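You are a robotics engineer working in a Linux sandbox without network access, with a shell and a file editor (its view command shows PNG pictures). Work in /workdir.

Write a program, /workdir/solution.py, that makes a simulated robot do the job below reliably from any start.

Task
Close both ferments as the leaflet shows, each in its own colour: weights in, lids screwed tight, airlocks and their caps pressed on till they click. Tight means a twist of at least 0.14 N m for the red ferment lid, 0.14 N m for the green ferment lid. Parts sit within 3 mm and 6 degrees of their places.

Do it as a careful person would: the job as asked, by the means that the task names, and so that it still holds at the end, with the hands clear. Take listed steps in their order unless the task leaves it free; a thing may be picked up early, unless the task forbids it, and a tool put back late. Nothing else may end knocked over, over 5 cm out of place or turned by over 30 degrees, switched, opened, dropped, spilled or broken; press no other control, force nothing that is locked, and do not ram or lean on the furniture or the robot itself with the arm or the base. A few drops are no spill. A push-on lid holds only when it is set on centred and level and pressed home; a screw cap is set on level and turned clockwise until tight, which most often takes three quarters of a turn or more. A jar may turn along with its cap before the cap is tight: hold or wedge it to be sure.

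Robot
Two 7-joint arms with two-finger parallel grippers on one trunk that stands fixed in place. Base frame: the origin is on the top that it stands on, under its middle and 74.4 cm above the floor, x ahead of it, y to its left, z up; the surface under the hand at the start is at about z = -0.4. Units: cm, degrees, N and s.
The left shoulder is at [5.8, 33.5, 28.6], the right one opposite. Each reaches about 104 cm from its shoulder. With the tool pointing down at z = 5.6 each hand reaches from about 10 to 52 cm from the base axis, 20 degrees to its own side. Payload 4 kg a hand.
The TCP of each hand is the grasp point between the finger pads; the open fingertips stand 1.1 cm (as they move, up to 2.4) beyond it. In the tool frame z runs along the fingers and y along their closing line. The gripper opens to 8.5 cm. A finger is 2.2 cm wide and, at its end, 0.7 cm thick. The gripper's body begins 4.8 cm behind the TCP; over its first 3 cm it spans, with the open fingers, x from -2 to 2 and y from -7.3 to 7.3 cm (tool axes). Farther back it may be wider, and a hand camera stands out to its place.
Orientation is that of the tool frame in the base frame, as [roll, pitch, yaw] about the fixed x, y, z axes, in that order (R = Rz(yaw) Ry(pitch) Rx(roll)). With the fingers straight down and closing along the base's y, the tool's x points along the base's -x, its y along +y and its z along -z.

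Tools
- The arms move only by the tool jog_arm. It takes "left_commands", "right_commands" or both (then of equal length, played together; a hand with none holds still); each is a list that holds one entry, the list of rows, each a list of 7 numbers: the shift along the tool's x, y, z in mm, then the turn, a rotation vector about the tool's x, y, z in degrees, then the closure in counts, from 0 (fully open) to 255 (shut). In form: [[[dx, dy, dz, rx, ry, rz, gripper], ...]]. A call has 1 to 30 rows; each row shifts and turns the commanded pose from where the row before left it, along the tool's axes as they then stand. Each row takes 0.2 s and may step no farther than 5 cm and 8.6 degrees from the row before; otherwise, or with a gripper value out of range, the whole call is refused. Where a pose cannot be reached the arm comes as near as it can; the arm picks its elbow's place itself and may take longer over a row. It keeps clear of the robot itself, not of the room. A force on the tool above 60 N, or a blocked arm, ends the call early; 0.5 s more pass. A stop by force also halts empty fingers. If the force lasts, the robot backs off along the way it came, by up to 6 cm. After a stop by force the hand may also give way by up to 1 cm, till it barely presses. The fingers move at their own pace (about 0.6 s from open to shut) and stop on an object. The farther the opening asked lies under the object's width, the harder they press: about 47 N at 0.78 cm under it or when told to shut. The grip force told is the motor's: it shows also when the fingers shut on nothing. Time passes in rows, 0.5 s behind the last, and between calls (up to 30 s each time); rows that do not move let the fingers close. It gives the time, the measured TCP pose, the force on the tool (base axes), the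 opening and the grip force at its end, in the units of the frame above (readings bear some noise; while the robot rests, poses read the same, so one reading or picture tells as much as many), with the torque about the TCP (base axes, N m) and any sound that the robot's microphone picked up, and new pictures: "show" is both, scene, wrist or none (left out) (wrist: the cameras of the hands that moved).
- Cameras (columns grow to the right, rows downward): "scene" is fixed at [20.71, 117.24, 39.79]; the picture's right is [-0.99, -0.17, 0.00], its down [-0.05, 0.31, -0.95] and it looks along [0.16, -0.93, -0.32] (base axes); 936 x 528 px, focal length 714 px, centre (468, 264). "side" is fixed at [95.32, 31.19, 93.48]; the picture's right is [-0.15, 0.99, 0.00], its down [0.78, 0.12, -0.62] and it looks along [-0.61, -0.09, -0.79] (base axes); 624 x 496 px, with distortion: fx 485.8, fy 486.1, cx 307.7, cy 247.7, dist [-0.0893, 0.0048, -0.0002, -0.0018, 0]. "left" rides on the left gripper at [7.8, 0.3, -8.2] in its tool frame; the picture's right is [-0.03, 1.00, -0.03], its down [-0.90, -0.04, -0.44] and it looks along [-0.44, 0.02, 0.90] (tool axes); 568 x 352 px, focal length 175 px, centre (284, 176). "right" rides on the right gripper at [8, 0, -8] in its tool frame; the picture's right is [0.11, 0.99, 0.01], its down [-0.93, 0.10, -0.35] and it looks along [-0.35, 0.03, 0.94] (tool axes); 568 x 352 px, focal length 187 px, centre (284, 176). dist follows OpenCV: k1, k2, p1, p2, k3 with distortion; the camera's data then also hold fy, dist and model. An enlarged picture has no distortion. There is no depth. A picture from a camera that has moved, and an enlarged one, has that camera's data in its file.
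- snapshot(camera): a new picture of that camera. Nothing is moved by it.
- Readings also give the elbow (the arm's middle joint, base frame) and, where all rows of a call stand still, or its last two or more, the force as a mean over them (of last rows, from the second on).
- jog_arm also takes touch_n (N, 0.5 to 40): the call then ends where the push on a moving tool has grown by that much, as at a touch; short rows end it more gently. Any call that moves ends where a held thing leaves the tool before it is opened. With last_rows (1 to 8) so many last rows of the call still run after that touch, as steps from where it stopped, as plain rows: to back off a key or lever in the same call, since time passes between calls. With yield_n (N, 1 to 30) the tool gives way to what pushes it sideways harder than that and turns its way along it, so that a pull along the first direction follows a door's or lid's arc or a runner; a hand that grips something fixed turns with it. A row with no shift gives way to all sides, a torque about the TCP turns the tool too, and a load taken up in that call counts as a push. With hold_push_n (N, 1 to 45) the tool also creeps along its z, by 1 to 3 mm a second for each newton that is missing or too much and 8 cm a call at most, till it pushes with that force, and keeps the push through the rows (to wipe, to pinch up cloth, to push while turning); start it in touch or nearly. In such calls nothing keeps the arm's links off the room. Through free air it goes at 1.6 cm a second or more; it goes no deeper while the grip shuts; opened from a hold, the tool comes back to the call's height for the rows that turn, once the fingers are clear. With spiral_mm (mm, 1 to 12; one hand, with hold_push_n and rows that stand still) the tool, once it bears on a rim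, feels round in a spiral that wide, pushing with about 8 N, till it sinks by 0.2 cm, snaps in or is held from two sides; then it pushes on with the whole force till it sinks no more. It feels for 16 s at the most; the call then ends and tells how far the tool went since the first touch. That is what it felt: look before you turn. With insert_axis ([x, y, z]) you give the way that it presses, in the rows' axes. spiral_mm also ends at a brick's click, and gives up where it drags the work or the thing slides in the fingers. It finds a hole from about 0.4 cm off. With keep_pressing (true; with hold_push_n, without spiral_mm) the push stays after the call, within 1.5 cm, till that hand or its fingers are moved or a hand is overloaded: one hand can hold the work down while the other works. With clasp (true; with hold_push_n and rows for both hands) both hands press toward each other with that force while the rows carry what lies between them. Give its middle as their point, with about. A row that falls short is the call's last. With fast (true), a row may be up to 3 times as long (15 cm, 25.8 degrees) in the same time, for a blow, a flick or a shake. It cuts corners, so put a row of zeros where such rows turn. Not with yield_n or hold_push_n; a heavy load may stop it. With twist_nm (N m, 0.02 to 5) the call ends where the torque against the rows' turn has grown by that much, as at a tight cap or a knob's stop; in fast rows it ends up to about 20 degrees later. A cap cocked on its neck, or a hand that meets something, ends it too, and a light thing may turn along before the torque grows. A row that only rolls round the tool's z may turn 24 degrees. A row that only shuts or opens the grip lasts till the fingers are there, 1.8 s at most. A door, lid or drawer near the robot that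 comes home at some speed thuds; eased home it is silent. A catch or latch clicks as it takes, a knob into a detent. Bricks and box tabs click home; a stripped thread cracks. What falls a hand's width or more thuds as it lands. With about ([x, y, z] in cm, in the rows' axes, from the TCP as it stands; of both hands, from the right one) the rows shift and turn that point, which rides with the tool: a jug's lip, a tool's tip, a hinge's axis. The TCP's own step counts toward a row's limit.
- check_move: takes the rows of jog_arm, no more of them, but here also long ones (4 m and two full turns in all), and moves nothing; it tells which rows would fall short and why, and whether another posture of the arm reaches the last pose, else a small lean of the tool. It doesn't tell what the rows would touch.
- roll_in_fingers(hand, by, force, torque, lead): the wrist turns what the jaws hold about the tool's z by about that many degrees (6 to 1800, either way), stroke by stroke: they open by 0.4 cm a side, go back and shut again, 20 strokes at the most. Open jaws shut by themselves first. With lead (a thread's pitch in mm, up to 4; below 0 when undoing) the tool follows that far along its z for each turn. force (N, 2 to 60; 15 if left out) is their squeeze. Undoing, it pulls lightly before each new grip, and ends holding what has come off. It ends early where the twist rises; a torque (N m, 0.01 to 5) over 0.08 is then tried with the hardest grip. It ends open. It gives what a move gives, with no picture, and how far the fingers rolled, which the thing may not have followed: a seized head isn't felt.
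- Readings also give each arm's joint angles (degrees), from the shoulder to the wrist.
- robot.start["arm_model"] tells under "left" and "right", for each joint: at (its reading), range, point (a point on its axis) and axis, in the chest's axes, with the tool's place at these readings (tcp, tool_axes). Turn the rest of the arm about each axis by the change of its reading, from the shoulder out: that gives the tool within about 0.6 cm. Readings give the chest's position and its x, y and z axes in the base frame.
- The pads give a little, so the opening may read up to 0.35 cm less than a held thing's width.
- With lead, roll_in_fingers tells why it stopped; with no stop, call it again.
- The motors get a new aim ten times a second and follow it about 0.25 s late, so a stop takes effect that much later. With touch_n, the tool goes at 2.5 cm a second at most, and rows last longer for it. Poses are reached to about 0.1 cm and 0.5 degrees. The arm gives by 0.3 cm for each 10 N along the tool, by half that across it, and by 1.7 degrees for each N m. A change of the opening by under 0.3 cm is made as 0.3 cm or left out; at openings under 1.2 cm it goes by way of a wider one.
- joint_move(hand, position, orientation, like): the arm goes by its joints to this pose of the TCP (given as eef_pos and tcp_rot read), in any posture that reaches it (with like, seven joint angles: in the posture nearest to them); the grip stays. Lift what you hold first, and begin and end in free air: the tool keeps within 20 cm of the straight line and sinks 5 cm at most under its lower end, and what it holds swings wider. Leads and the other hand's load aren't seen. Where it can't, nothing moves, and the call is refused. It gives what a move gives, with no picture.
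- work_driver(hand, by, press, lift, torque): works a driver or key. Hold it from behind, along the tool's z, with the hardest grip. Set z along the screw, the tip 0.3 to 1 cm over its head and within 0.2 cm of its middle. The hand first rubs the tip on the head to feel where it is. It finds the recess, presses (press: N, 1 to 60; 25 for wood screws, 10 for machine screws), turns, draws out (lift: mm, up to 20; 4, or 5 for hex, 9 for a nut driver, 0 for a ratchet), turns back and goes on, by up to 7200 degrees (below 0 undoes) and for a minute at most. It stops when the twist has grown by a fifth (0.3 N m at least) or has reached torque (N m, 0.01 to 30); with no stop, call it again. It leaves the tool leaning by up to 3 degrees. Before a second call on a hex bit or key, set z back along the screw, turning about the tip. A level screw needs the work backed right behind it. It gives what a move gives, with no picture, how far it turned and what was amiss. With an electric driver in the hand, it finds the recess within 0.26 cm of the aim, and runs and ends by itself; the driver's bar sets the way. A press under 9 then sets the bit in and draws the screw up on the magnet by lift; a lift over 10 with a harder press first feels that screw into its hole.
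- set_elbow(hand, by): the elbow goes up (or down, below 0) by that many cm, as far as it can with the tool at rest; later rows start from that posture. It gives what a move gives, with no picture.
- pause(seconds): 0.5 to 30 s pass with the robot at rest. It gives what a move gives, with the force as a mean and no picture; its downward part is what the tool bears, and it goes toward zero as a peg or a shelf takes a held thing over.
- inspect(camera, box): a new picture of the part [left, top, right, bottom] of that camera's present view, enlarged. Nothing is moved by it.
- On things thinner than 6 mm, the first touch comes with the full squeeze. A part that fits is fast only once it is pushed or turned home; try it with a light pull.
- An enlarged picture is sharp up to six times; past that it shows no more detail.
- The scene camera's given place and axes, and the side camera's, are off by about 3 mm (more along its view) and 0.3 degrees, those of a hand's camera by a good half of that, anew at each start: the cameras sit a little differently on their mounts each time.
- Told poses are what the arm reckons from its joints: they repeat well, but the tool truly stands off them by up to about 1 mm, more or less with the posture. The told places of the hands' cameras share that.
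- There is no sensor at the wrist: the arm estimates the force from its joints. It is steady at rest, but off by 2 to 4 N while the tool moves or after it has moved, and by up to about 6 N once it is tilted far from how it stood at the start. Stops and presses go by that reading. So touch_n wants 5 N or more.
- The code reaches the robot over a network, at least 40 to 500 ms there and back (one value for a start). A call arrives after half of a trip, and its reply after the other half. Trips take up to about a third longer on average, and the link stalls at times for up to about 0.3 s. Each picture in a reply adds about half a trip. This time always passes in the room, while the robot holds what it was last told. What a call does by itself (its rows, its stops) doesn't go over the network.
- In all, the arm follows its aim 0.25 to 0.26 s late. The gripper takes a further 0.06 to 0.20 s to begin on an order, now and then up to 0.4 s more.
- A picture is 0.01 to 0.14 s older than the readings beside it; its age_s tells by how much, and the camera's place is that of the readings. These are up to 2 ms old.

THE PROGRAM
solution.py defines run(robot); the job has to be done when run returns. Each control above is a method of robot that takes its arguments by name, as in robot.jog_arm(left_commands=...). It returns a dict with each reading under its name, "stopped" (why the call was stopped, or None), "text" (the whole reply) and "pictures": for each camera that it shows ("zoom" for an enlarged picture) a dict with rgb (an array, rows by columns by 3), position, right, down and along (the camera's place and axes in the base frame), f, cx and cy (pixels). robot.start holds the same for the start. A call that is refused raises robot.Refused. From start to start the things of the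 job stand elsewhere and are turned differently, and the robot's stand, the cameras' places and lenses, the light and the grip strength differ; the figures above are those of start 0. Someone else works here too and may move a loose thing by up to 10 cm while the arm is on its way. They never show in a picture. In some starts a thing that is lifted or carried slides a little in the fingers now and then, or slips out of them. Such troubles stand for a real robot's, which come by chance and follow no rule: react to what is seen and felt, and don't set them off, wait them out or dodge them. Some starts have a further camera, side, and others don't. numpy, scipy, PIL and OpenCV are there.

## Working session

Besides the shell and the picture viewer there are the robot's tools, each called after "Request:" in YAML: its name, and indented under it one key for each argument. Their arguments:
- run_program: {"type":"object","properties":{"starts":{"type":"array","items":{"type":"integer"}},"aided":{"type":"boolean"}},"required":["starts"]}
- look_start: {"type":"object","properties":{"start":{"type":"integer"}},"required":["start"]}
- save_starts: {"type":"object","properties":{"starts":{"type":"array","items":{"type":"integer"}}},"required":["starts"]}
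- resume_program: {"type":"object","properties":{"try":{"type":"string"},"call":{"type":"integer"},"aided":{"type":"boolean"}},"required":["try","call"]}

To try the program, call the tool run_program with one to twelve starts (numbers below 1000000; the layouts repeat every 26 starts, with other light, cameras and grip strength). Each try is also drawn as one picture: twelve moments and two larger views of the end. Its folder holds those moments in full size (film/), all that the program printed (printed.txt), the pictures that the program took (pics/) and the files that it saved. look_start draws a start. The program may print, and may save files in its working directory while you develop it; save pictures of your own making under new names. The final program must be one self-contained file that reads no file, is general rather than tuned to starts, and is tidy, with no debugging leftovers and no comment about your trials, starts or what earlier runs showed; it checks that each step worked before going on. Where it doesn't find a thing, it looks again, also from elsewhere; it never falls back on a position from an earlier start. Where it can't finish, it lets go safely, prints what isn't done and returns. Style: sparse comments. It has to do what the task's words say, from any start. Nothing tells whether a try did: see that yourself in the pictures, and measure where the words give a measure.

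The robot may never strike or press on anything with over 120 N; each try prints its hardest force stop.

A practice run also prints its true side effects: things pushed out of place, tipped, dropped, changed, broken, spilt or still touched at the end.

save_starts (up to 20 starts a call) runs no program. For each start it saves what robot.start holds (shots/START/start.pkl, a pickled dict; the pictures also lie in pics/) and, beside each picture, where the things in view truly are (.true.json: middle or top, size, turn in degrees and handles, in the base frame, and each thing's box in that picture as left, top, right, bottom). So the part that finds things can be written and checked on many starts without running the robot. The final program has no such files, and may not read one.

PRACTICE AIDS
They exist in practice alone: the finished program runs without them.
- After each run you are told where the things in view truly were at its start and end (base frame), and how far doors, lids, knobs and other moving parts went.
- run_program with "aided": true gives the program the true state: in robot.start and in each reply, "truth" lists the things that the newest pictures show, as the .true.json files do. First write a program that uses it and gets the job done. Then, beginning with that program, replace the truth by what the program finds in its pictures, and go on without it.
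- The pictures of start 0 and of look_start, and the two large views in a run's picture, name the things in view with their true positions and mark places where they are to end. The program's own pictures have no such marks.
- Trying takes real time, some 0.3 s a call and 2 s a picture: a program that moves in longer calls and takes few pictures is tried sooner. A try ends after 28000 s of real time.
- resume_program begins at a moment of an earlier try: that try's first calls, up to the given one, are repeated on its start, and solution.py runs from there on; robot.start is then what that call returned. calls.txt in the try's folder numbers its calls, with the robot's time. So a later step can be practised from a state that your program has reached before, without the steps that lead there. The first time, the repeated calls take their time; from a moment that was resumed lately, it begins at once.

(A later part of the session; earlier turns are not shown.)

Request:
run_program:
  starts: [108,109,110,111,112,113,114,115,116]

```text
start 108: the program ran to its end; ended at 1221 s after 632 calls; force stops 0; side effects: none; picture: runs/033_start108/film.png
truly, at the start (base frame, cm): ferment stand middle [23.1, -17.5, 0.8], turned -128.0 degrees; chilli jar middle [39.5, 12.6, 6.1], turned 118.0 degrees; pickle weight middle [25.1, 10.6, 1.8], turned 147.0 degrees; airlock bell middle [36.8, 26.7, 2.3], turned -82.0 degrees; gherkin jar middle [21.5, -61.8, 6.1], turned -112.0 degrees; pickle weight middle [12.6, -59.4, 1.8], turned -106.0 degrees; airlock bell middle [29.9, -47.3, 2.3], turned 45.0 degrees; red ferment lid middle [30.5, 22.5, 1.4], turned -102.0 degrees; red airlock middle [43.5, 31.2, 2.0], turned 68.0 degrees; red airlock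 cap middle [33.7, 34.9, 0.7], turned 129.0 degrees; green ferment lid middle [15.1, -50.8, 1.4], turned -106.0 degrees; green airlock middle [24.0, -53.4, 4.6], turned -106.0 degrees; green airlock cap middle [16.3, -39.1, 1.0], turned 112.0 degrees; ferment leaflet middle [61.6, 15.3, 12.4], turned -100.0 degrees; blue t-shirt middle [49.0, -51.3, 2.1], its own corners (two of the hem, then the upper outer ends) [[51.9, -46.8, -0.7], [49.3, -49.3, 0.7], [44.9, -42.8, -0.7], [54.0, -64.8, -0.7]], the middle of its top edge [40.4, -52.2, -0.6], 26% lying open; enamel tray middle [55.2, -23.1, 0.4], turned -89.0 degrees
truly, at the end (base frame, cm): ferment stand middle [23.2, -17.5, 0.8], turned -128.0 degrees; chilli jar middle [26.8, -13.2, 6.4], turned 111.0 degrees; pickle weight middle [26.7, -13.3, 9.9], turned 110.0 degrees; airlock bell middle [26.9, -13.3, 16.8], turned -130.0 degrees; gherkin jar middle [20.1, -22.1, 6.4], turned -157.0 degrees; pickle weight middle [19.9, -22.0, 9.9], turned 13.0 degrees; airlock bell middle [20.0, -22.2, 16.8], turned 52.0 degrees; red ferment lid middle [26.8, -13.2, 11.9], turned 102.0 degrees; red airlock middle [26.8, -13.2, 16.0], turned 40.0 degrees; red airlock cap middle [26.8, -13.2, 20.0], turned -24.0 degrees; green ferment lid middle [20.1, -22.1, 11.9], turned -98.0 degrees; green airlock middle [20.1, -22.1, 16.0], turned -70.0 degrees; green airlock cap middle [20.1, -22.1, 20.0], turned -166.0 degrees; address label middle [5.9, -98.0, 6.7], turned -102.0 degrees; gherkin board middle [19.3, -52.3, 0.4], turned -107.0 degrees
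Both ferments are closed.

start 109: the program ran to its end; ended at 1032 s after 652 calls; force stops 0; side effects: none; picture: runs/033_start109/film.png
truly, at the start (base frame, cm): ferment stand middle [29.8, -7.5, 1.5], turned -98.0 degrees; chilli jar middle [29.8, 24.6, 6.8], turned 134.0 degrees; airlock bell middle [24.1, 45.5, 2.9], turned -18.0 degrees; gherkin jar middle [36.8, -44.3, 6.8], turned -89.0 degrees; pickle weight middle [27.7, -45.7, 2.4], turned -83.0 degrees; airlock bell middle [36.6, -27.1, 2.9], turned -110.0 degrees; red ferment lid middle [19.9, 33.3, 2.0], turned -108.0 degrees; red airlock middle [38.8, 31.4, 1.4], turned 156.0 degrees; red airlock cap middle [31.5, 41.0, 1.3], turned -98.0 degrees; green ferment lid middle [26.6, -36.8, 2.0], turned -83.0 degrees; green airlock middle [21.9, -28.0, 2.6], turned -70.0 degrees; green airlock cap middle [32.0, -26.8, 1.7], turned -28.0 degrees; ferment leaflet middle [49.2, 40.1, 13.1], turned -81.0 degrees; chilli board middle [22.5, 33.2, 1.0], turned -83.0 degrees; butter muslin middle [55.2, 7.8, 3.0], its own corners [[41.9, 8.8, 3.7], [51.8, -0.2, 0.3], [57.3, -3.6, 1.9], [54.9, 8.4, 6.4]], 28% lying open; enamel tray middle [53.6, 4.3, 1.1], turned -84.0 degrees
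truly, at the end (base frame, cm): ferment stand middle [29.9, -7.5, 1.5], turned -98.0 degrees; chilli jar middle [31.1, -1.9, 7.1], turned 103.0 degrees; pickle weight middle [31.2, -1.9, 10.5], turned -69.0 degrees; airlock bell middle [31.0, -2.0, 17.5], turned -74.0 degrees; gherkin jar middle [29.3, -13.0, 7.1], turned -65.0 degrees; pickle weight middle [29.3, -13.1, 10.5], turned -43.0 degrees; airlock bell middle [29.3, -12.9, 17.5], turned -85.0 degrees; red ferment lid middle [31.1, -1.9, 12.6], turned -170.0 degrees; red airlock middle [31.1, -1.9, 16.6], turned 81.0 degrees; red airlock cap middle [31.1, -1.9, 20.6], turned 119.0 degrees; green ferment lid middle [29.3, -13.0, 12.6], turned -149.0 degrees; green airlock middle [29.3, -13.0, 16.6], turned -59.0 degrees; green airlock cap middle [29.3, -13.0, 20.6], turned -51.0 degrees; address label middle [34.0, -88.8, 7.4], turned -83.0 degrees; little jam jar middle [10.6, -86.6, 3.2], turned -75.0 degrees; fruit leather box middle [23.8, -88.0, 1.6], turned -67.0 degrees
Both ferments are closed.

start 110: the program ran to its end; ended at 1074 s after 605 calls; force stops 0; side effects: none; picture: runs/033_start110/film.png
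truly, at the start (base frame, cm): ferment stand middle [23.6, -11.6, 0.9], turned -124.0 degrees; chilli jar middle [36.3, 18.6, 6.2], turned 89.0 degrees; pickle weight middle [26.3, 14.6, 1.9], turned -134.0 degrees; airlock bell middle [28.5, 35.7, 2.4], turned 94.0 degrees; gherkin jar middle [35.7, -52.7, 6.2], turned -95.0 degrees; pickle weight middle [26.5, -53.2, 1.9], turned -89.0 degrees; airlock bell middle [23.4, -35.4, 2.4], turned 147.0 degrees; red ferment lid middle [21.6, 22.7, 1.5], turned 92.0 degrees; red airlock middle [30.0, 22.4, 2.1], turned 0.0 degrees; red airlock cap middle [22.4, 34.0, 1.1], turned -77.0 degrees; green ferment lid middle [26.2, -44.2, 1.5], turned -89.0 degrees; green airlock middle [45.8, -42.5, 0.9], turned 141.0 degrees; green airlock cap middle [30.2, -33.7, 1.1], turned 84.0 degrees; ferment leaflet middle [58.0, 29.1, 12.5], turned -99.0 degrees; enamel tray middle [58.5, -13.6, 0.5], turned -88.0 degrees; butter muslin middle [60.4, -10.3, 2.5], its own corners [[47.3, -8.3, 3.2], [56.5, -18.0, -0.3], [61.5, -21.7, 1.3], [60.2, -9.6, 5.8]], 28% lying open
truly, at the end (base frame, cm): ferment stand middle [23.7, -11.6, 0.9], turned -124.0 degrees; chilli jar middle [26.9, -7.0, 6.5], turned 77.0 degrees; pickle weight middle [26.9, -7.0, 10.0], turned -175.0 degrees; airlock bell middle [27.0, -7.0, 16.9], turned 70.0 degrees; gherkin jar middle [20.7, -16.3, 6.5], turned -68.0 degrees; pickle weight middle [20.8, -16.4, 10.0], turned -17.0 degrees; airlock bell middle [20.6, -16.4, 16.9], turned 174.0 degrees; red ferment lid middle [26.9, -7.0, 12.0], turned -21.0 degrees; red airlock middle [26.9, -7.0, 16.1], turned -45.0 degrees; red airlock cap middle [26.9, -7.0, 20.1], turned -36.0 degrees; green ferment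 lid middle [20.7, -16.3, 12.0], turned -107.0 degrees; green airlock middle [20.7, -16.3, 16.1], turned -110.0 degrees; green airlock cap middle [20.7, -16.3, 20.1], turned 141.0 degrees; address label middle [28.5, -96.7, 6.8], turned -89.0 degrees; fruit leather box middle [15.9, -91.0, 1.0], turned -85.0 degrees; little jam jar middle [5.4, -92.2, 2.7], turned -81.0 degrees
Both ferments are closed.

start 111: the program ran to its end; ended at 1248 s after 659 calls; force stops 0; side effects: none; picture: runs/033_start111/film.png
truly, at the start (base frame, cm): ferment stand middle [31.1, -8.4, 0.7], turned -107.0 degrees; chilli jar middle [41.7, 28.1, 4.4], turned 101.0 degrees; pickle weight middle [27.3, 21.8, 1.7], turned -131.0 degrees; airlock bell middle [28.1, 43.0, 2.2], turned 159.0 degrees; gherkin jar middle [43.2, -44.8, 6.0], turned -86.0 degrees; pickle weight middle [34.2, -46.6, 1.7], turned -80.0 degrees; airlock bell middle [34.6, -26.1, 2.2], turned 1.0 degrees; red ferment lid middle [20.4, 32.7, 1.3], turned -78.0 degrees; red airlock middle [27.1, 37.3, 1.9], turned -58.0 degrees; red airlock cap middle [30.4, -28.0, 0.9], turned 160.0 degrees; green ferment lid middle [32.7, -37.7, 1.3], turned -80.0 degrees; green airlock middle [41.8, -36.2, 4.5], turned -80.0 degrees; green airlock cap middle [18.3, 43.6, 0.9], turned -50.0 degrees; ferment leaflet middle [51.7, 40.0, 12.3], turned -75.0 degrees; enamel tray middle [58.1, 2.8, 0.3], turned -74.0 degrees; butter muslin middle [59.1, 6.5, 2.3], its own corners [[45.9, 5.1, 3.0], [57.3, -2.0, -0.5], [63.2, -4.3, 1.1], [58.7, 7.1, 5.6]], 28% lying open
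truly, at the end (base frame, cm): ferment stand middle [31.1, -8.3, 0.7], turned -107.0 degrees; chilli jar middle [32.9, -3.0, 6.3], turned 46.0 degrees; pickle weight middle [32.8, -3.0, 9.8], turned -179.0 degrees; airlock bell middle [32.8, -2.8, 16.7], turned 95.0 degrees; gherkin jar middle [29.6, -13.9, 6.3], turned -70.0 degrees; pickle weight middle [29.5, -13.8, 9.8], turned -49.0 degrees; airlock bell middle [29.5, -13.7, 16.7], turned 20.0 degrees; red ferment lid middle [32.9, -3.0, 11.8], turned 138.0 degrees; red airlock middle [32.9, -3.0, 15.9], turned -41.0 degrees; red airlock cap middle [32.9, -3.0, 19.9], turned 160.0 degrees; green ferment lid middle [29.6, -13.9, 11.8], turned 174.0 degrees; green airlock middle [29.6, -13.9, 15.9], turned -35.0 degrees; green airlock cap middle [29.6, -13.9, 19.9], turned -110.0 degrees; fruit leather box middle [29.3, -79.1, 3.6], turned -128.0 degrees; little jam jar middle [18.9, -88.2, 2.5], turned -72.0 degrees; address label middle [42.4, -89.3, 6.6], turned -80.0 degrees
Setback: the red ferment's weight has moved.
Both ferments are closed.

start 112: the program ran to its end; ended at 1043 s after 659 calls; force stops 0; side effects: none; picture: runs/033_start112/film.png
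truly, at the start (base frame, cm): ferment stand middle [22.6, 0.7, 0.8], turned -55.0 degrees; chilli jar middle [17.6, 39.2, 6.1], turned -94.0 degrees; pickle weight middle [21.0, 19.8, 1.4], turned -2.0 degrees; airlock bell middle [20.2, 48.4, 0.2], turned 176.0 degrees; gherkin jar middle [35.7, -43.6, 6.1], turned -90.0 degrees; pickle weight middle [26.5, -44.9, 1.8], turned -84.0 degrees; airlock bell middle [38.5, -37.7, 2.3], turned -82.0 degrees; red ferment lid middle [17.0, 28.6, 1.4], turned 119.0 degrees; red airlock middle [31.9, 26.7, 1.9], turned 130.0 degrees; red airlock cap middle [32.9, 32.8, 0.6], turned 14.0 degrees; green ferment lid middle [25.6, -35.9, 1.4], turned -84.0 degrees; green airlock middle [34.8, -35.0, 4.6], turned -84.0 degrees; green airlock cap middle [21.5, -25.9, 1.0], turned 67.0 degrees; ferment leaflet middle [50.7, 31.1, 12.4], turned -81.0 degrees; butter muslin middle [50.9, -3.1, 2.3], its own corners [[37.7, -2.7, 2.9], [48.0, -11.2, -0.4], [53.5, -14.3, 1.2], [50.6, -2.5, 5.7]], 29% lying open; enamel tray middle [49.5, -6.6, 0.4], turned -81.0 degrees
truly, at the end (base frame, cm): ferment stand middle [22.8, 0.7, 0.8], turned -55.0 degrees; chilli jar middle [19.7, 5.6, 6.4], turned 172.0 degrees; pickle weight middle [19.7, 5.7, 9.9], turned -83.0 degrees; gherkin jar middle [26.1, -3.7, 6.4], turned -32.0 degrees; pickle weight middle [26.1, -3.6, 9.9], turned -54.0 degrees; airlock bell middle [26.0, -3.7, 16.8], turned -26.0 degrees; red ferment lid middle [19.7, 5.6, 11.9], turned 30.0 degrees; red airlock middle [19.7, 5.6, 15.9], turned 21.0 degrees; red airlock cap middle [19.7, 5.6, 20.0], turned 64.0 degrees; green ferment lid middle [26.1, -3.7, 11.9], turned -88.0 degrees; green airlock middle [26.1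, -3.7, 15.9], turned -34.0 degrees; green airlock cap middle [26.1, -3.7, 20.0], turned 57.0 degrees; address label middle [32.1, -88.1, 6.7], turned -84.0 degrees; fruit leather box middle [19.0, -83.4, 0.9], turned -80.0 degrees; little jam jar middle [8.7, -85.5, 2.6], turned -76.0 degrees; mint tea caddy middle [19.7, -94.9, 2.7], turned -94.0 degrees
Setback: the red ferment's lid is not where it was.
Both ferments are closed.

start 113: the program ran to its end; ended at 987 s after 629 calls; force stops 0; side effects: none; picture: runs/033_start113/film.png
truly, at the start (base frame, cm): ferment stand middle [23.1, -9.9, 1.0], turned -65.0 degrees; chilli jar middle [21.4, 17.1, 6.3], turned -2.0 degrees; pickle weight middle [31.1, 35.9, 2.0], turned 109.0 degrees; airlock bell middle [39.8, 32.6, 0.4], turned -88.0 degrees; gherkin jar middle [39.1, -53.4, 6.3], turned -88.0 degrees; pickle weight middle [30.0, -55.0, 2.0], turned -82.0 degrees; airlock bell middle [30.0, -35.1, 2.5], turned -111.0 degrees; red ferment lid middle [23.2, 27.6, 1.6], turned -89.0 degrees; red airlock middle [33.8, 21.9, 2.2], turned -112.0 degrees; red airlock cap middle [24.2, 35.5, 1.2], turned -78.0 degrees; green ferment lid middle [28.7, -46.1, 1.6], turned -82.0 degrees; green airlock middle [48.4, -29.7, 1.0], turned -135.0 degrees; green airlock cap middle [23.5, -36.9, 1.2], turned -131.0 degrees; ferment leaflet middle [59.1, 30.1, 12.6], turned -81.0 degrees; butter muslin middle [53.0, -7.0, 2.5], its own corners [[39.9, -8.9, 3.3], [51.5, -15.6, -0.2], [57.6, -17.6, 1.4], [52.7, -6.5, 5.9]], 28% lying open; chilli board middle [27.7, 27.1, 0.6], turned -89.0 degrees
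truly, at the end (base frame, cm): ferment stand middle [23.1, -9.9, 1.0], turned -65.0 degrees; chilli jar middle [20.9, -4.6, 6.6], turned -3.0 degrees; pickle weight middle [20.9, -4.6, 10.1], turned 33.0 degrees; airlock bell middle [21.0, -4.6, 17.0], turned 144.0 degrees; gherkin jar middle [25.7, -14.7, 6.6], turned -36.0 degrees; pickle weight middle [25.6, -14.7, 10.1], turned -30.0 degrees; airlock bell middle [25.7, -14.9, 17.0], turned -100.0 degrees; red ferment lid middle [20.9, -4.6, 12.1], turned -166.0 degrees; red airlock middle [20.9, -4.6, 16.1], turned -10.0 degrees; red airlock cap middle [20.9, -4.6, 20.2], turned -9.0 degrees; green ferment lid middle [25.7, -14.7, 12.1], turned -88.0 degrees; green airlock middle [25.7, -14.7, 16.1], turned -23.0 degrees; green airlock cap middle [25.7, -14.7, 20.2], turned -92.0 degrees; fruit leather box middle [19.6, -90.3, 1.6], turned -82.0 degrees; address label middle [32.5, -95.5, 6.9], turned -86.0 degrees; little jam jar middle [9.2, -92.0, 2.8], turned -78.0 degrees
Both ferments are closed.

start 114: the program ran to its end; ended at 897 s after 596 calls; force stops 0; side effects: none; picture: runs/033_start114/film.png
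truly, at the start (base frame, cm): ferment stand middle [31.8, 20.0, 1.2], turned -107.0 degrees; chilli jar middle [43.4, 41.8, 6.5], turned -86.0 degrees; pickle weight middle [28.6, 40.5, 1.8], turned 89.0 degrees; airlock bell middle [46.5, 60.9, 2.7], turned -140.0 degrees; gherkin jar middle [30.7, -27.6, 6.5], turned -102.0 degrees; pickle weight middle [37.5, -13.9, 1.7], turned 73.0 degrees; airlock bell middle [30.3, -7.9, 2.7], turned 60.0 degrees; red ferment lid middle [34.9, 51.2, 1.8], turned -95.0 degrees; red airlock middle [37.4, 38.9, 2.4], turned -59.0 degrees; red airlock cap middle [39.4, 61.2, 1.4], turned 68.0 degrees; green ferment lid middle [22.4, -18.0, 1.8], turned -96.0 degrees; green airlock middle [31.5, -18.9, 5.0], turned -96.0 degrees; green airlock cap middle [23.8, -8.3, 1.4], turned -100.0 degrees; chilli board middle [39.3, 50.4, 0.8], turned -95.0 degrees; ferment leaflet middle [69.3, 46.4, 12.8], turned -93.0 degrees; enamel tray middle [58.3, 10.2, 0.8], turned -98.0 degrees
truly, at the end (base frame, cm): ferment stand middle [31.8, 20.0, 1.2], turned -107.0 degrees; chilli jar middle [33.7, 25.4, 6.8], turned -147.0 degrees; pickle weight middle [33.7, 25.5, 10.3], turned 100.0 degrees; airlock bell middle [33.7, 25.5, 17.2], turned 159.0 degrees; gherkin jar middle [30.6, 14.6, 6.8], turned -108.0 degrees; pickle weight middle [30.4, 14.5, 10.3], turned 36.0 degrees; airlock bell middle [30.5, 14.6, 17.2], turned 115.0 degrees; red ferment lid middle [33.7, 25.4, 12.3], turned 86.0 degrees; red airlock middle [33.7, 25.4, 16.3], turned 84.0 degrees; red airlock cap middle [33.7, 25.4, 20.4], turned -24.0 degrees; green ferment lid middle [30.6, 14.6, 12.3], turned 154.0 degrees; green airlock middle [30.6, 14.6, 16.3],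 turned -69.0 degrees; green airlock cap middle [30.6, 14.6, 20.4], turned -87.0 degrees; address label middle [13.1, -68.2, 7.1], turned -101.0 degrees; label feeder middle [15.6, -68.7, 3.3], turned -101.0 degrees; mint tea caddy middle [-0.7, -71.2, 3.1], turned -111.0 degrees
Setback: the green ferment's bell has moved.
Both ferments are closed.

start 115: the program ran to its end; ended at 1062 s after 592 calls; force stops 0; side effects: none; picture: runs/033_start115/film.png
truly, at the start (base frame, cm): ferment stand middle [31.7, 21.1, 1.2], turned -68.0 degrees; chilli jar middle [52.4, 39.8, 4.9], turned -21.0 degrees; pickle weight middle [31.8, 39.7, 1.8], turned 132.0 degrees; airlock bell middle [39.4, 59.0, 2.6], turned -61.0 degrees; gherkin jar middle [31.9, -24.9, 6.5], turned -101.0 degrees; pickle weight middle [22.7, -24.4, 2.1], turned -95.0 degrees; airlock bell middle [32.1, -6.4, 2.6], turned 104.0 degrees; red ferment lid middle [35.1, 62.3, 1.7], turned 55.0 degrees; red airlock middle [20.9, 51.6, 1.1], turned -9.0 degrees; red airlock cap middle [47.4, 59.0, 1.4], turned 159.0 degrees; green ferment lid middle [23.5, -15.5, 1.7], turned -95.0 degrees; green airlock middle [42.3, -11.7, 1.1], turned -5.0 degrees; green airlock cap middle [36.6, -18.3, 1.4], turned -4.0 degrees; chilli board middle [38.7, 52.2, 0.7], turned -99.0 degrees; ferment leaflet middle [65.5, 48.7, 12.8], turned -94.0 degrees; enamel tray middle [57.1, 11.4, 0.8], turned -92.0 degrees
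truly, at the end (base frame, cm): ferment stand middle [31.8, 21.2, 1.2], turned -69.0 degrees; chilli jar middle [30.0, 26.7, 6.8], turned 174.0 degrees; pickle weight middle [30.0, 26.8, 10.2], turned 35.0 degrees; airlock bell middle [30.0, 26.7, 17.2], turned -115.0 degrees; gherkin jar middle [34.2, 16.2, 6.8], turned -104.0 degrees; pickle weight middle [34.3, 16.4, 10.2], turned -130.0 degrees; airlock bell middle [34.3, 16.3, 17.2], turned 120.0 degrees; red ferment lid middle [30.0, 26.7, 12.3], turned -68.0 degrees; red airlock middle [30.0, 26.7, 16.3], turned -4.0 degrees; red airlock cap middle [30.0, 26.7, 20.3], turned 90.0 degrees; green ferment lid middle [34.2, 16.2, 12.3], turned 169.0 degrees; green airlock middle [34.2, 16.2, 16.3], turned 21.0 degrees; green airlock cap middle [34.2, 16.2, 20.3], turned 18.0 degrees; address label middle [16.2, -68.3, 7.0], turned -99.0 degrees; label feeder middle [18.8, -68.7, 3.3], turned -99.0 degrees; mint tea caddy middle [2.5, -71.7, 3.0], turned -109.0 degrees
Both ferments are closed.

start 116: the program ran to its end; ended at 1021 s after 621 calls; force stops 0; side effects: none; picture: runs/033_start116/film.png
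truly, at the start (base frame, cm): ferment stand middle [24.0, -13.1, 1.5], turned -102.0 degrees; chilli jar middle [36.2, 14.8, 6.8], turned 81.0 degrees; pickle weight middle [27.6, 12.9, 2.5], turned -95.0 degrees; airlock bell middle [40.7, 35.5, 0.9], turned -7.0 degrees; gherkin jar middle [29.1, -57.7, 6.8], turned -102.0 degrees; pickle weight middle [20.0, -57.1, 2.5], turned -96.0 degrees; airlock bell middle [33.8, -45.8, 3.0], turned 23.0 degrees; red ferment lid middle [27.0, 22.7, 2.1], turned -72.0 degrees; red airlock middle [35.9, 24.9, 2.7], turned -60.0 degrees; red airlock cap middle [28.6, 31.9, 1.7], turned 34.0 degrees; green ferment lid middle [20.8, -48.2, 2.1], turned -96.0 degrees; green airlock middle [29.1, -40.0, 2.7], turned -66.0 degrees; green airlock cap middle [18.6, -37.9, 1.7], turned 102.0 degrees; ferment leaflet middle [60.4, 18.1, 13.1], turned -96.0 degrees; chilli board middle [32.8, 21.0, 1.1], turned -95.0 degrees; butter muslin middle [53.5, -16.6, 3.1], its own corners [[41.3, -11.4, 3.8], [47.8, -23.1, 0.3], [51.9, -28.0, 1.9], [53.5, -15.9, 6.4]], 28% lying open
truly, at the end (base frame, cm): ferment stand middle [24.1, -13.1, 1.5], turned -102.0 degrees; chilli jar middle [25.4, -7.6, 7.1], turned 98.0 degrees; pickle weight middle [25.4, -7.5, 10.6], turned -111.0 degrees; airlock bell middle [25.5, -7.5, 17.5], turned -160.0 degrees; gherkin jar middle [23.1, -18.5, 7.1], turned -48.0 degrees; pickle weight middle [23.1, -18.4, 10.6], turned 4.0 degrees; airlock bell middle [23.0, -18.4, 17.5], turned 86.0 degrees; red ferment lid middle [25.4, -7.6, 12.6], turned 165.0 degrees; red airlock middle [25.4, -7.6, 16.6], turned 35.0 degrees; red airlock cap middle [25.4, -7.6, 20.7], turned 37.0 degrees; green ferment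 lid middle [23.1, -18.5, 12.6], turned -101.0 degrees; green airlock middle [23.1, -18.5, 16.6], turned -38.0 degrees; green airlock cap middle [23.1, -18.5, 20.7], turned 166.0 degrees; address label middle [16.7, -100.5, 7.4], turned -96.0 degrees
Both ferments are closed.
```

```bash
cd /workdir; ls runs/033_start112/pics | grep png | tail -42 | tr '\n' ' '; cat mont.py; python3 mont.py tmp/a.png 8 190 $(ls runs/033_start112/pics/*.png | tail -40)
```

```text
522_zoom.png 528_zoom.png 530_zoom.png 532_zoom.png 548_zoom.png 553_zoom.png 555_zoom.png 557_zoom.png 563_zoom.png 570_zoom.png 572_zoom.png 574_zoom.png 586_zoom.png 588_zoom.png 594_zoom.png 596_zoom.png 600_zoom.png 606_zoom.png 608_zoom.png 610_zoom.png 619_zoom.png 621_zoom.png 629_zoom.png 631_zoom.png 636_zoom.png 640_zoom.png 649_zoom.png 651_zoom.png 654_zoom.png 659_zoom.png 661_zoom.png 663_zoom.png 673_zoom.png 675_zoom.png 680_zoom.png 685_zoom.png 687_zoom.png 689_zoom.png 701_zoom.png 703_zoom.png 707_zoom.png 709_zoom.png import sys
from PIL import Image
out,cols,w=sys.argv[1],int(sys.argv[2]),int(sys.argv[3]); fs=sys.argv[4:]
ims=[]
for f in fs:
    crop=None
    if ':' in f: f,c=f.split(':'); crop=tuple(map(int,c.split(',')))
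    im=Image.open(f).convert('RGB')
    if crop: im=im.crop(crop)
    ims.append(im.resize((w,int(im.height*w/im.width)),Image.LANCZOS))
h=max(i.height for i in ims)
W=Image.new('RGB',(cols*w,h*((len(ims)+cols-1)//cols)))
for i,im in enumerate(ims): W.paste(im,(i%cols*w,i//cols*h))
W.save(out)
```

View /workdir/tmp/a.png

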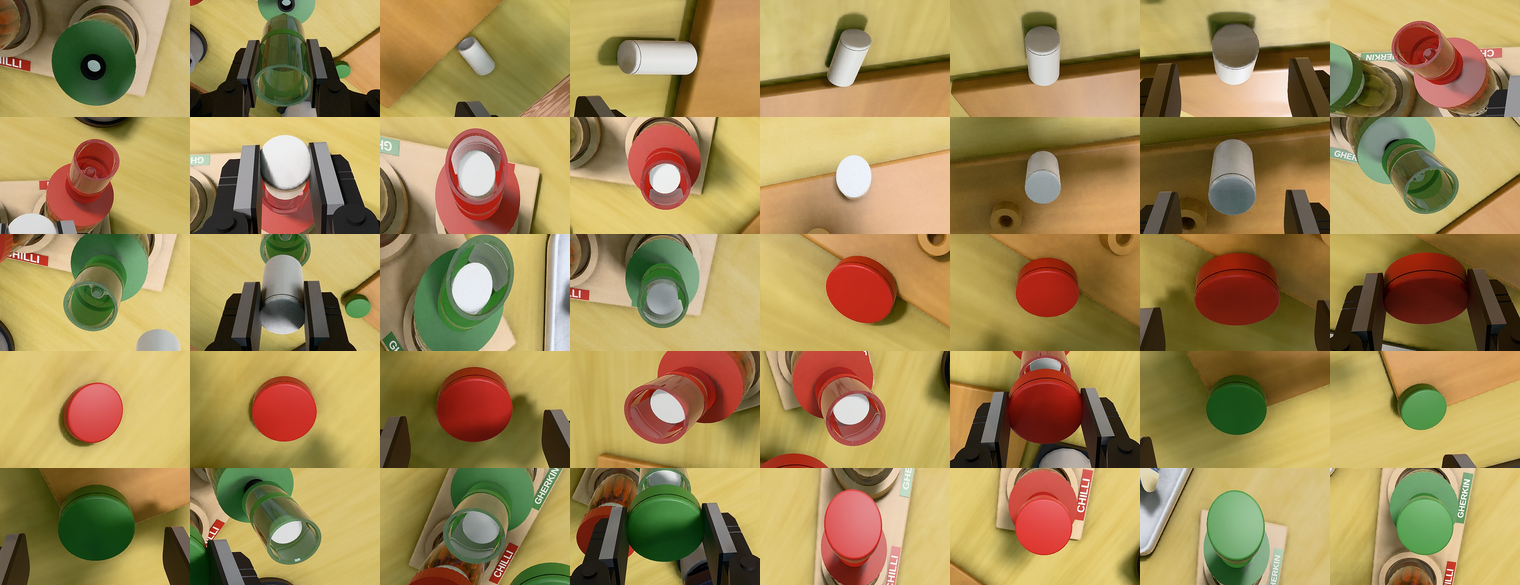

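Request:
run_program:
  starts: [117,118,119,120,121,122,123,124,125]

```text
start 117: the program ran to its end; ended at 1212 s after 684 calls; force stops 0; side effects: none; picture: runs/034_start117/film.png
truly, at the start (base frame, cm): ferment stand middle [30.5, -15.3, 1.3], turned -101.0 degrees; chilli jar middle [32.3, 26.4, 6.6], turned -91.0 degrees; pickle weight middle [20.4, 15.4, 2.2], turned -158.0 degrees; airlock bell middle [12.7, 15.5, 0.6], turned 90.0 degrees; gherkin jar middle [37.2, -54.7, 6.6], turned -93.0 degrees; pickle weight middle [28.0, -55.5, 2.2], turned -87.0 degrees; airlock bell middle [33.6, -36.3, 2.7], turned 38.0 degrees; red ferment lid middle [20.7, 31.0, 1.8], turned 17.0 degrees; red airlock middle [28.4, 36.6, 2.4], turned -66.0 degrees; red airlock cap middle [19.3, 37.2, 1.5], turned 101.0 degrees; green ferment lid middle [27.5, -46.5, 1.8], turned -87.0 degrees; green airlock middle [36.7, -46.0, 5.1], turned -87.0 degrees; green airlock cap middle [27.0, -38.0, 1.5], turned -87.0 degrees; blue t-shirt middle [62.4, -42.4, 3.3], its own corners (two of the hem, then the upper outer ends) [[68.0, -42.2, -0.2], [65.8, -45.2, 2.2], [58.7, -39.9, -0.2], [64.6, -48.9, -0.3]], the middle of its top edge [56.8, -45.3, -0.2], 18% lying open; gherkin board middle [32.0, -46.8, 0.8], turned -87.0 degrees; ferment leaflet middle [52.5, 26.5, 12.9], turned -81.0 degrees
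truly, at the end (base frame, cm): ferment stand middle [30.6, -15.3, 1.3], turned -101.0 degrees; chilli jar middle [32.0, -9.8, 6.9], turned -152.0 degrees; pickle weight middle [32.1, -9.7, 10.3], turned 156.0 degrees; airlock bell middle [32.2, -9.5, 17.2], turned -54.0 degrees; gherkin jar middle [29.6, -20.8, 6.9], turned -33.0 degrees; pickle weight middle [29.4, -20.8, 10.3], turned 4.0 degrees; airlock bell middle [29.5, -20.9, 17.2], turned 37.0 degrees; red ferment lid middle [32.0, -9.8, 12.3], turned 15.0 degrees; red airlock middle [32.0, -9.8, 16.4], turned -52.0 degrees; red airlock cap middle [32.0, -9.8, 20.4], turned 135.0 degrees; green ferment lid middle [29.6, -20.8, 12.3], turned -136.0 degrees; green airlock middle [29.6, -20.8, 16.4], turned -38.0 degrees; green airlock cap middle [29.6, -20.8, 20.4], turned -68.0 degrees; little jam jar middle [9.8, -94.2, 3.0], turned -76.0 degrees
Setback: the green ferment's weight has moved.
Both ferments are closed.

start 118: the program ran to its end; ended at 1093 s after 618 calls; force stops 0; side effects: none; picture: runs/034_start118/film.png
truly, at the start (base frame, cm): ferment stand middle [20.6, 9.0, 1.5], turned -51.0 degrees; chilli jar middle [25.9, 41.9, 6.8], turned 102.0 degrees; pickle weight middle [18.0, 40.1, 2.5], turned 165.0 degrees; airlock bell middle [24.4, 60.3, 3.0], turned 146.0 degrees; gherkin jar middle [41.7, -24.8, 6.8], turned -79.0 degrees; pickle weight middle [32.9, -27.7, 2.5], turned -73.0 degrees; airlock bell middle [42.0, -11.7, 3.0], turned -38.0 degrees; red ferment lid middle [20.0, 50.1, 2.1], turned 1.0 degrees; red airlock middle [28.0, 50.7, 2.7], turned -54.0 degrees; red airlock cap middle [12.1, 58.7, 1.7], turned -73.0 degrees; green ferment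 lid middle [30.4, -19.0, 2.1], turned -73.0 degrees; green airlock middle [39.2, -16.4, 5.3], turned -73.0 degrees; green airlock cap middle [24.3, -11.7, 1.7], turned 142.0 degrees; ferment leaflet middle [49.9, 54.9, 13.1], turned -83.0 degrees; enamel tray middle [51.3, 15.4, 1.1], turned -79.0 degrees; butter muslin middle [52.6, 19.0, 3.0], its own corners [[39.3, 19.0, 3.7], [50.0, 10.8, 0.3], [55.5, 8.0, 1.8], [52.4, 19.6, 6.5]], 28% lying open
truly, at the end (base frame, cm): ferment stand middle [20.7, 9.0, 1.5], turned -51.0 degrees; chilli jar middle [17.4, 13.6, 7.1], turned -2.0 degrees; pickle weight middle [17.5, 13.7, 10.6], turned 81.0 degrees; airlock bell middle [17.3, 13.6, 17.5], turned 15.0 degrees; gherkin jar middle [24.4, 4.7, 7.1], turned -54.0 degrees; pickle weight middle [24.2, 4.7, 10.6], turned -45.0 degrees; airlock bell middle [24.4, 4.8, 17.5], turned -39.0 degrees; red ferment lid middle [17.4, 13.6, 12.6], turned -140.0 degrees; red airlock middle [17.4, 13.6, 16.6], turned -29.0 degrees; red airlock cap middle [17.4, 13.6, 20.7], turned 147.0 degrees; green ferment lid middle [24.4, 4.7, 12.6], turned -175.0 degrees; green airlock middle [24.4, 4.7, 16.6], turned -64.0 degrees; green airlock cap middle [24.4, 4.7, 20.7], turned 167.0 degrees; little jam jar middle [16.8, -69.5, 3.3], turned -70.0 degrees; little honey jar middle [18.5, -80.4, 3.3], turned -70.0 degrees; mint tea caddy middle [28.7, -77.8, 3.4], turned -88.0 degrees
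Both ferments are closed.

start 119: the program ran to its end; ended at 997 s after 626 calls; force stops 0; side effects: none; picture: runs/034_start119/film.png
truly, at the start (base frame, cm): ferment stand middle [19.3, -10.4, 1.2], turned -95.0 degrees; chilli jar middle [26.3, 18.0, 6.5], turned 10.0 degrees; pickle weight middle [16.9, 17.8, 2.1], turned -4.0 degrees; airlock bell middle [28.6, 41.6, 2.6], turned -53.0 degrees; gherkin jar middle [30.8, -46.9, 6.5], turned -85.0 degrees; pickle weight middle [21.8, -48.9, 2.1], turned -79.0 degrees; airlock bell middle [25.8, -31.7, 2.6], turned 41.0 degrees; red ferment lid middle [21.4, 26.9, 1.7], turned -111.0 degrees; red airlock middle [27.8, 23.9, 2.3], turned -43.0 degrees; red airlock cap middle [17.7, 41.8, 1.4], turned 29.0 degrees; green ferment lid middle [20.1, -40.1, 1.7], turned -79.0 degrees; green airlock middle [39.2, -27.4, 1.1], turned 180.0 degrees; green airlock cap middle [23.2, -27.4, 1.4], turned -16.0 degrees; butter muslin middle [56.0, -1.5, 2.7], its own corners [[43.2, 2.3, 3.4], [51.1, -8.7, -0.1], [55.8, -13.0, 1.5], [55.9, -0.9, 6.1]], 28% lying open; enamel tray middle [53.7, -4.6, 0.8], turned -95.0 degrees; ferment leaflet middle [53.5, 33.1, 12.8], turned -91.0 degrees
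truly, at the end (base frame, cm): ferment stand middle [19.4, -10.4, 1.2], turned -95.0 degrees; chilli jar middle [20.0, -4.7, 6.8], turned 25.0 degrees; pickle weight middle [20.0, -4.6, 10.2], turned -4.0 degrees; airlock bell middle [19.9, -4.7, 17.1], turned -156.0 degrees; gherkin jar middle [19.0, -15.9, 6.8], turned -97.0 degrees; pickle weight middle [19.0, -15.9, 10.2], turned -17.0 degrees; airlock bell middle [19.1, -15.8, 17.1], turned 51.0 degrees; red ferment lid middle [20.0, -4.7, 12.2], turned 174.0 degrees; red airlock middle [20.0, -4.7, 16.3], turned -35.0 degrees; red airlock cap middle [20.0, -4.7, 20.3], turned -97.0 degrees; green ferment lid middle [19.0, -15.9, 12.2], turned -106.0 degrees; green airlock middle [19.0, -15.9, 16.3], turned -153.0 degrees; green airlock cap middle [19.0, -15.9, 20.3], turned -5.0 degrees; address label middle [18.5, -91.9, 7.0], turned -91.0 degrees; label feeder middle [21.1, -91.9, 3.3], turned -91.0 degrees; fruit leather box middle [8.4, -86.9, 1.3], turned -124.0 degrees
Both ferments are closed.

start 120: the program ran to its end; ended at 993 s after 617 calls; force stops 0; side effects: none; picture: runs/034_start120/film.png
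truly, at the start (base frame, cm): ferment stand middle [26.6, -11.5, 1.0], turned -62.0 degrees; chilli jar middle [30.0, 19.6, 6.3], turned 63.0 degrees; pickle weight middle [20.8, 17.7, 1.9], turned 5.0 degrees; airlock bell middle [29.3, 35.3, 2.4], turned -46.0 degrees; gherkin jar middle [40.7, -50.2, 6.3], turned -94.0 degrees; pickle weight middle [31.5, -50.8, 1.9], turned -88.0 degrees; airlock bell middle [41.9, -33.6, 2.4], turned 27.0 degrees; red ferment lid middle [18.9, 26.4, 1.5], turned 168.0 degrees; red airlock middle [32.9, 36.0, 2.1], turned -82.0 degrees; red airlock cap middle [21.3, 37.4, 1.2], turned -76.0 degrees; green ferment lid middle [31.3, -41.8, 1.5], turned -88.0 degrees; green airlock middle [40.5, -41.5, 4.8], turned -88.0 degrees; green airlock cap middle [32.2, -31.5, 1.2], turned 119.0 degrees; ferment leaflet middle [53.7, 34.2, 12.6], turned -83.0 degrees; butter muslin middle [53.6, -3.5, 2.5], its own corners [[41.0, -7.7, 3.4], [53.6, -12.1, -0.2], [59.8, -13.2, 1.4], [53.1, -3.0, 5.9]], 28% lying open; chilli board middle [27.0, 28.4, 0.5], turned -83.0 degrees
truly, at the end (base frame, cm): ferment stand middle [26.6, -11.4, 1.0], turned -62.0 degrees; chilli jar middle [24.4, -6.4, 6.6], turned 62.0 degrees; pickle weight middle [24.4, -6.2, 10.0], turned -12.0 degrees; airlock bell middle [24.4, -6.4, 17.0], turned -94.0 degrees; gherkin jar middle [29.5, -16.1, 6.6], turned -36.0 degrees; pickle weight middle [29.5, -16.1, 10.0], turned -62.0 degrees; airlock bell middle [29.4, -16.3, 17.0], turned 70.0 degrees; red ferment lid middle [24.4, -6.4, 12.1], turned 74.0 degrees; red airlock middle [24.4, -6.4, 16.1], turned 25.0 degrees; red airlock cap middle [24.4, -6.4, 20.1], turned -138.0 degrees; green ferment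 lid middle [29.5, -16.1, 12.1], turned -136.0 degrees; green airlock middle [29.5, -16.1, 16.1], turned -46.0 degrees; green airlock cap middle [29.5, -16.1, 20.1], turned 147.0 degrees; fruit leather box middle [21.6, -91.8, 3.8], turned 20.0 degrees; little jam jar middle [14.0, -91.3, 2.7], turned -75.0 degrees; address label middle [37.4, -93.7, 6.8], turned -83.0 degrees
Both ferments are closed.

start 121: the program ran to its end; ended at 1120 s after 687 calls; force stops 0; side effects: none; picture: runs/034_start121/film.png
truly, at the start (base frame, cm): ferment stand middle [21.6, 1.8, 1.5], turned -63.0 degrees; chilli jar middle [43.1, 20.7, 2.8], turned 83.0 degrees; pickle weight middle [25.7, 23.9, 2.5], turned -115.0 degrees; airlock bell middle [27.4, 41.7, 3.0], turned 63.0 degrees; gherkin jar middle [24.6, -46.0, 6.8], turned -104.0 degrees; pickle weight middle [15.4, -45.1, 2.5], turned -98.0 degrees; airlock bell middle [29.1, -22.5, 0.9], turned 174.0 degrees; red ferment lid middle [27.3, 47.1, 1.8], turned -154.0 degrees; red airlock middle [20.9, 32.1, 2.7], turned -97.0 degrees; red airlock cap middle [39.9, 40.3, 1.4], turned 70.0 degrees; green ferment lid middle [16.6, -36.2, 2.1], turned -98.0 degrees; green airlock middle [24.2, -27.4, 2.7], turned -111.0 degrees; green airlock cap middle [16.6, -26.3, 1.7], turned -126.0 degrees; ferment leaflet middle [59.4, 32.2, 13.1], turned -88.0 degrees; butter muslin middle [55.3, -1.4, 3.0], its own corners [[42.6, 2.4, 3.7], [50.3, -8.6, 0.3], [55.1, -13.0, 1.8], [55.2, -0.8, 6.4]], 28% lying open; chilli board middle [28.4, 33.0, 1.1], turned -102.0 degrees
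truly, at the end (base frame, cm): ferment stand middle [21.7, 1.7, 1.5], turned -63.0 degrees; chilli jar middle [19.4, 7.0, 7.1], turned -120.0 degrees; pickle weight middle [19.5, 6.9, 10.6], turned -111.0 degrees; airlock bell middle [19.4, 7.0, 17.5], turned 19.0 degrees; gherkin jar middle [24.4, -3.1, 7.1], turned -121.0 degrees; pickle weight middle [24.4, -3.1, 10.6], turned -35.0 degrees; airlock bell middle [24.4, -3.2, 17.5], turned -1.0 degrees; red ferment lid middle [19.4, 7.0, 12.6], turned -45.0 degrees; red airlock middle [19.4, 7.0, 16.6], turned 26.0 degrees; red airlock cap middle [19.4, 7.0, 20.6], turned -56.0 degrees; green ferment lid middle [24.4, -3.1, 12.6], turned 157.0 degrees; green airlock middle [24.4, -3.1, 16.6], turned -31.0 degrees; green airlock cap middle [24.4, -3.1, 20.6], turned 12.0 degrees; address label middle [10.1, -86.3, 7.4], turned -98.0 degrees; label feeder middle [12.7, -86.6, 3.6], turned -98.0 degrees; fruit leather box middle [-1.4, -78.6, 2.1], turned -94.0 degrees
Setback: the red ferment's airlock slipped out.
Setback: the green ferment's cap slipped out.
Both ferments are closed.

start 122: the program ran to its end; ended at 1246 s after 694 calls; force stops 0; side effects: none; picture: runs/034_start122/film.png
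truly, at the start (base frame, cm): ferment stand middle [20.8, -7.1, 1.1], turned -119.0 degrees; chilli jar middle [37.2, 22.3, 6.4], turned -110.0 degrees; pickle weight middle [26.7, 22.3, 2.1], turned -98.0 degrees; airlock bell middle [36.1, 35.5, 2.6], turned -147.0 degrees; gherkin jar middle [24.4, -50.4, 6.4], turned -105.0 degrees; pickle weight middle [15.3, -49.4, 2.1], turned -99.0 degrees; airlock bell middle [24.7, -31.3, 2.6], turned 159.0 degrees; red ferment lid middle [28.0, 31.2, 1.7], turned -98.0 degrees; red airlock middle [29.0, 39.8, 2.3], turned -77.0 degrees; red airlock cap middle [21.6, 24.5, 1.0], turned -9.0 degrees; green ferment lid middle [16.6, -40.5, 1.7], turned -99.0 degrees; green airlock middle [41.0, -44.0, 1.1], turned -18.0 degrees; green airlock cap middle [15.4, -28.6, 1.3], turned 146.0 degrees; ferment leaflet middle [60.1, 24.3, 12.8], turned -94.0 degrees; butter muslin middle [53.8, -10.9, 2.7], its own corners [[40.5, -9.5, 3.4], [50.2, -18.7, -0.1], [55.5, -22.2, 1.5], [53.5, -10.2, 6.1]], 28% lying open; enamel tray middle [52.0, -14.3, 0.7], turned -86.0 degrees
truly, at the end (base frame, cm): ferment stand middle [20.9, -7.0, 1.1], turned -119.0 degrees; chilli jar middle [23.8, -2.2, 6.7], turned 163.0 degrees; pickle weight middle [23.8, -2.4, 10.2], turned -109.0 degrees; airlock bell middle [23.7, -2.2, 17.1], turned 136.0 degrees; gherkin jar middle [18.4, -11.9, 6.7], turned -23.0 degrees; pickle weight middle [18.4, -11.8, 10.2], turned -31.0 degrees; airlock bell middle [18.3, -11.9, 17.1], turned 176.0 degrees; red ferment lid middle [23.8, -2.2, 12.2], turned 161.0 degrees; red airlock middle [23.8, -2.2, 16.3], turned 24.0 degrees; red airlock cap middle [23.8, -2.2, 20.3], turned -39.0 degrees; green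 ferment lid middle [18.4, -11.9, 12.2], turned -78.0 degrees; green airlock middle [18.4, -11.9, 16.3], turned -10.0 degrees; green airlock cap middle [18.4, -11.9, 20.3], turned -142.0 degrees; address label middle [9.9, -92.5, 7.0], turned -99.0 degrees; label feeder middle [12.4, -92.9, 3.2], turned -99.0 degrees; fruit leather box middle [-1.6, -84.8, 4.0], turned 173.0 degrees
Setback: the red ferment's weight slipped out.
Both ferments are closed.

start 123: the program ran to its end; ended at 918 s after 611 calls; force stops 0; side effects: none; picture: runs/034_start123/film.png
truly, at the start (base frame, cm): ferment stand middle [30.3, -11.1, 1.6], turned -85.0 degrees; chilli jar middle [44.5, 20.0, 4.4], turned -88.0 degrees; pickle weight middle [22.5, 13.7, 2.6], turned -180.0 degrees; airlock bell middle [20.9, 32.0, 3.1], turned 22.0 degrees; gherkin jar middle [41.1, -51.3, 6.9], turned -90.0 degrees; pickle weight middle [32.0, -52.5, 2.6], turned -84.0 degrees; airlock bell middle [37.3, -32.6, 3.1], turned 73.0 degrees; red ferment lid middle [28.9, 18.5, 2.2], turned 91.0 degrees; red airlock middle [32.4, 38.6, 2.8], turned 41.0 degrees; red airlock cap middle [20.6, 36.7, 1.8], turned 6.0 degrees; green ferment lid middle [31.1, -43.5, 2.2], turned -84.0 degrees; green airlock middle [40.3, -42.6, 5.4], turned -84.0 degrees; green airlock cap middle [27.3, -33.5, 1.8], turned -154.0 degrees; ferment leaflet middle [58.2, 25.7, 13.2], turned -86.0 degrees; butter muslin middle [53.8, -9.2, 3.2], its own corners [[40.6, -7.1, 3.9], [49.8, -16.9, 0.4], [55.0, -20.6, 2.0], [53.6, -8.5, 6.5]], 28% lying open; enamel tray middle [51.8, -12.5, 1.2], turned -88.0 degrees
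truly, at the end (base frame, cm): ferment stand middle [30.4, -11.0, 1.6], turned -85.0 degrees; chilli jar middle [30.0, -5.3, 7.2], turned 110.0 degrees; pickle weight middle [30.0, -5.3, 10.7], turned 151.0 degrees; airlock bell middle [29.9, -5.3, 17.6], turned 36.0 degrees; gherkin jar middle [31.0, -16.5, 7.2], turned -44.0 degrees; pickle weight middle [31.0, -16.5, 10.7], turned -39.0 degrees; airlock bell middle [30.9, -16.5, 17.6], turned 115.0 degrees; red ferment lid middle [30.0, -5.3, 12.7], turned -14.0 degrees; red airlock middle [30.0, -5.3, 16.8], turned 61.0 degrees; red airlock cap middle [30.0, -5.3, 20.8], turned -17.0 degrees; green ferment lid middle [31.0, -16.5, 12.7], turned -128.0 degrees; green airlock middle [31.0, -16.5, 16.8], turned -36.0 degrees; green airlock cap middle [31.0, -16.5, 20.8], turned -179.0 degrees; fruit leather box middle [22.9, -90.8, 4.5], turned -173.0 degrees; little jam jar middle [12.5, -92.8, 3.4], turned -76.0 degrees; address label middle [35.9, -95.6, 7.5], turned -84.0 degrees
Both ferments are closed.

start 124: the program ran to its end; ended at 911 s after 607 calls; force stops 0; side effects: none; picture: runs/034_start124/film.png
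truly, at the start (base frame, cm): ferment stand middle [23.8, -14.9, 1.3], turned -119.0 degrees; chilli jar middle [36.4, 14.9, 6.6], turned -19.0 degrees; pickle weight middle [20.0, 13.7, 2.3], turned 148.0 degrees; airlock bell middle [30.8, 25.5, 2.8], turned 160.0 degrees; gherkin jar middle [29.4, -57.8, 6.6], turned -98.0 degrees; pickle weight middle [17.2, -38.8, 2.3], turned -145.0 degrees; airlock bell middle [28.9, -37.6, 2.8], turned -139.0 degrees; red ferment lid middle [23.3, 21.7, 1.9], turned -92.0 degrees; red airlock middle [29.7, 30.5, 2.5], turned -102.0 degrees; red airlock cap middle [22.6, 29.7, 1.5], turned 161.0 degrees; green ferment lid middle [20.6, -48.8, 1.9], turned -92.0 degrees; green airlock middle [26.8, -41.9, 2.5], turned -23.0 degrees; green airlock cap middle [33.4, -39.2, 1.5], turned 145.0 degrees; blue t-shirt middle [56.9, -52.6, 2.8], its own corners (two of the hem, then the upper outer ends) [[50.2, -55.2, -0.2], [56.7, -49.8, -0.1], [64.9, -58.8, -0.2], [49.9, -43.8, -0.2]], the middle of its top edge [68.2, -51.3, -0.2], 22% lying open; ferment leaflet middle [54.0, 21.0, 12.9], turned -94.0 degrees; gherkin board middle [25.0, -49.4, 0.9], turned -92.0 degrees
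truly, at the end (base frame, cm): ferment stand middle [23.9, -14.9, 1.3], turned -119.0 degrees; chilli jar middle [26.7, -10.0, 6.9], turned -13.0 degrees; pickle weight middle [26.6, -10.0, 10.4], turned 123.0 degrees; airlock bell middle [26.8, -10.1, 17.3], turned 166.0 degrees; gherkin jar middle [21.5, -19.8, 6.9], turned -53.0 degrees; pickle weight middle [21.5, -19.7, 10.4], turned -99.0 degrees; airlock bell middle [21.5, -19.6, 17.3], turned -134.0 degrees; red ferment lid middle [26.7, -10.0, 12.4], turned 169.0 degrees; red airlock middle [26.7, -10.0, 16.4], turned 100.0 degrees; red airlock cap middle [26.7, -10.0, 20.5], turned -168.0 degrees; green ferment lid middle [21.5, -19.8, 12.4], turned -104.0 degrees; green airlock middle [21.5, -19.8, 16.4], turned -20.0 degrees; green airlock cap middle [21.5, -19.8, 20.5], turned 146.0 degrees; address label middle [19.5, -101.3, 7.2], turned -92.0 degrees
Both ferments are closed.

start 125: the program ran to its end; ended at 1205 s after 704 calls; force stops 0; side effects: none; picture: runs/034_start125/film.png
truly, at the start (base frame, cm): ferment stand middle [25.8, -13.5, 1.1], turned -98.0 degrees; chilli jar middle [28.1, 17.3, 6.4], turned 79.0 degrees; pickle weight middle [35.9, 32.8, 2.0], turned -176.0 degrees; airlock bell middle [42.7, 25.4, 0.4], turned 90.0 degrees; gherkin jar middle [33.0, -54.9, 6.4], turned -105.0 degrees; pickle weight middle [23.9, -53.7, 2.0], turned -99.0 degrees; airlock bell middle [35.7, -38.4, 2.5], turned -99.0 degrees; red ferment lid middle [31.4, 26.1, 1.6], turned -132.0 degrees; red airlock middle [18.4, 22.3, 1.0], turned -72.0 degrees; red airlock cap middle [27.9, 36.7, 1.3], turned -23.0 degrees; green ferment lid middle [25.4, -44.9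, 1.6], turned -99.0 degrees; green airlock middle [41.7, -37.6, 1.9], turned 23.0 degrees; green airlock cap middle [30.3, -34.0, 1.3], turned 7.0 degrees; ferment leaflet middle [58.8, 27.9, 12.7], turned -88.0 degrees; blue t-shirt middle [56.5, -47.9, 2.0], its own corners (two of the hem, then the upper outer ends) [[47.2, -49.1, -0.4], [53.7, -52.7, -0.4], [60.8, -58.8, -0.5], [51.9, -39.9, -0.5]], the middle of its top edge [66.4, -50.5, -0.4], 24% lying open; butter muslin middle [56.6, -10.0, 2.6], its own corners [[43.3, -9.6, 3.3], [53.6, -18.1, -0.1], [59.1, -21.2, 1.5], [56.3, -9.4, 6.0]], 28% lying open
truly, at the end (base frame, cm): ferment stand middle [25.8, -13.4, 1.1], turned -98.0 degrees; chilli jar middle [26.8, -7.9, 6.7], turned 76.0 degrees; pickle weight middle [26.8, -7.9, 10.1], turned 107.0 degrees; airlock bell middle [26.7, -7.9, 17.1], turned -57.0 degrees; gherkin jar middle [25.2, -19.0, 6.7], turned -48.0 degrees; pickle weight middle [25.1, -18.9, 10.1], turned -41.0 degrees; airlock bell middle [25.2, -18.8, 17.1], turned -43.0 degrees; red ferment lid middle [26.8, -7.9, 12.2], turned 135.0 degrees; red airlock middle [26.8, -7.9, 16.2], turned -110.0 degrees; red airlock cap middle [26.8, -7.9, 20.2], turned -91.0 degrees; green ferment lid middle [25.2, -19.0, 12.2], turned -131.0 degrees; green airlock middle [25.2, -19.0, 16.2], turned -54.0 degrees; green airlock cap middle [25.2, -19.0, 20.2], turned 13.0 degrees; address label middle [23.4, -95.5, 6.9], turned -92.0 degrees; fruit leather box middle [14.4, -91.7, 1.7], turned -91.0 degrees; label feeder middle [26.0, -95.6, 3.2], turned -92.0 degrees
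Both ferments are closed.
```

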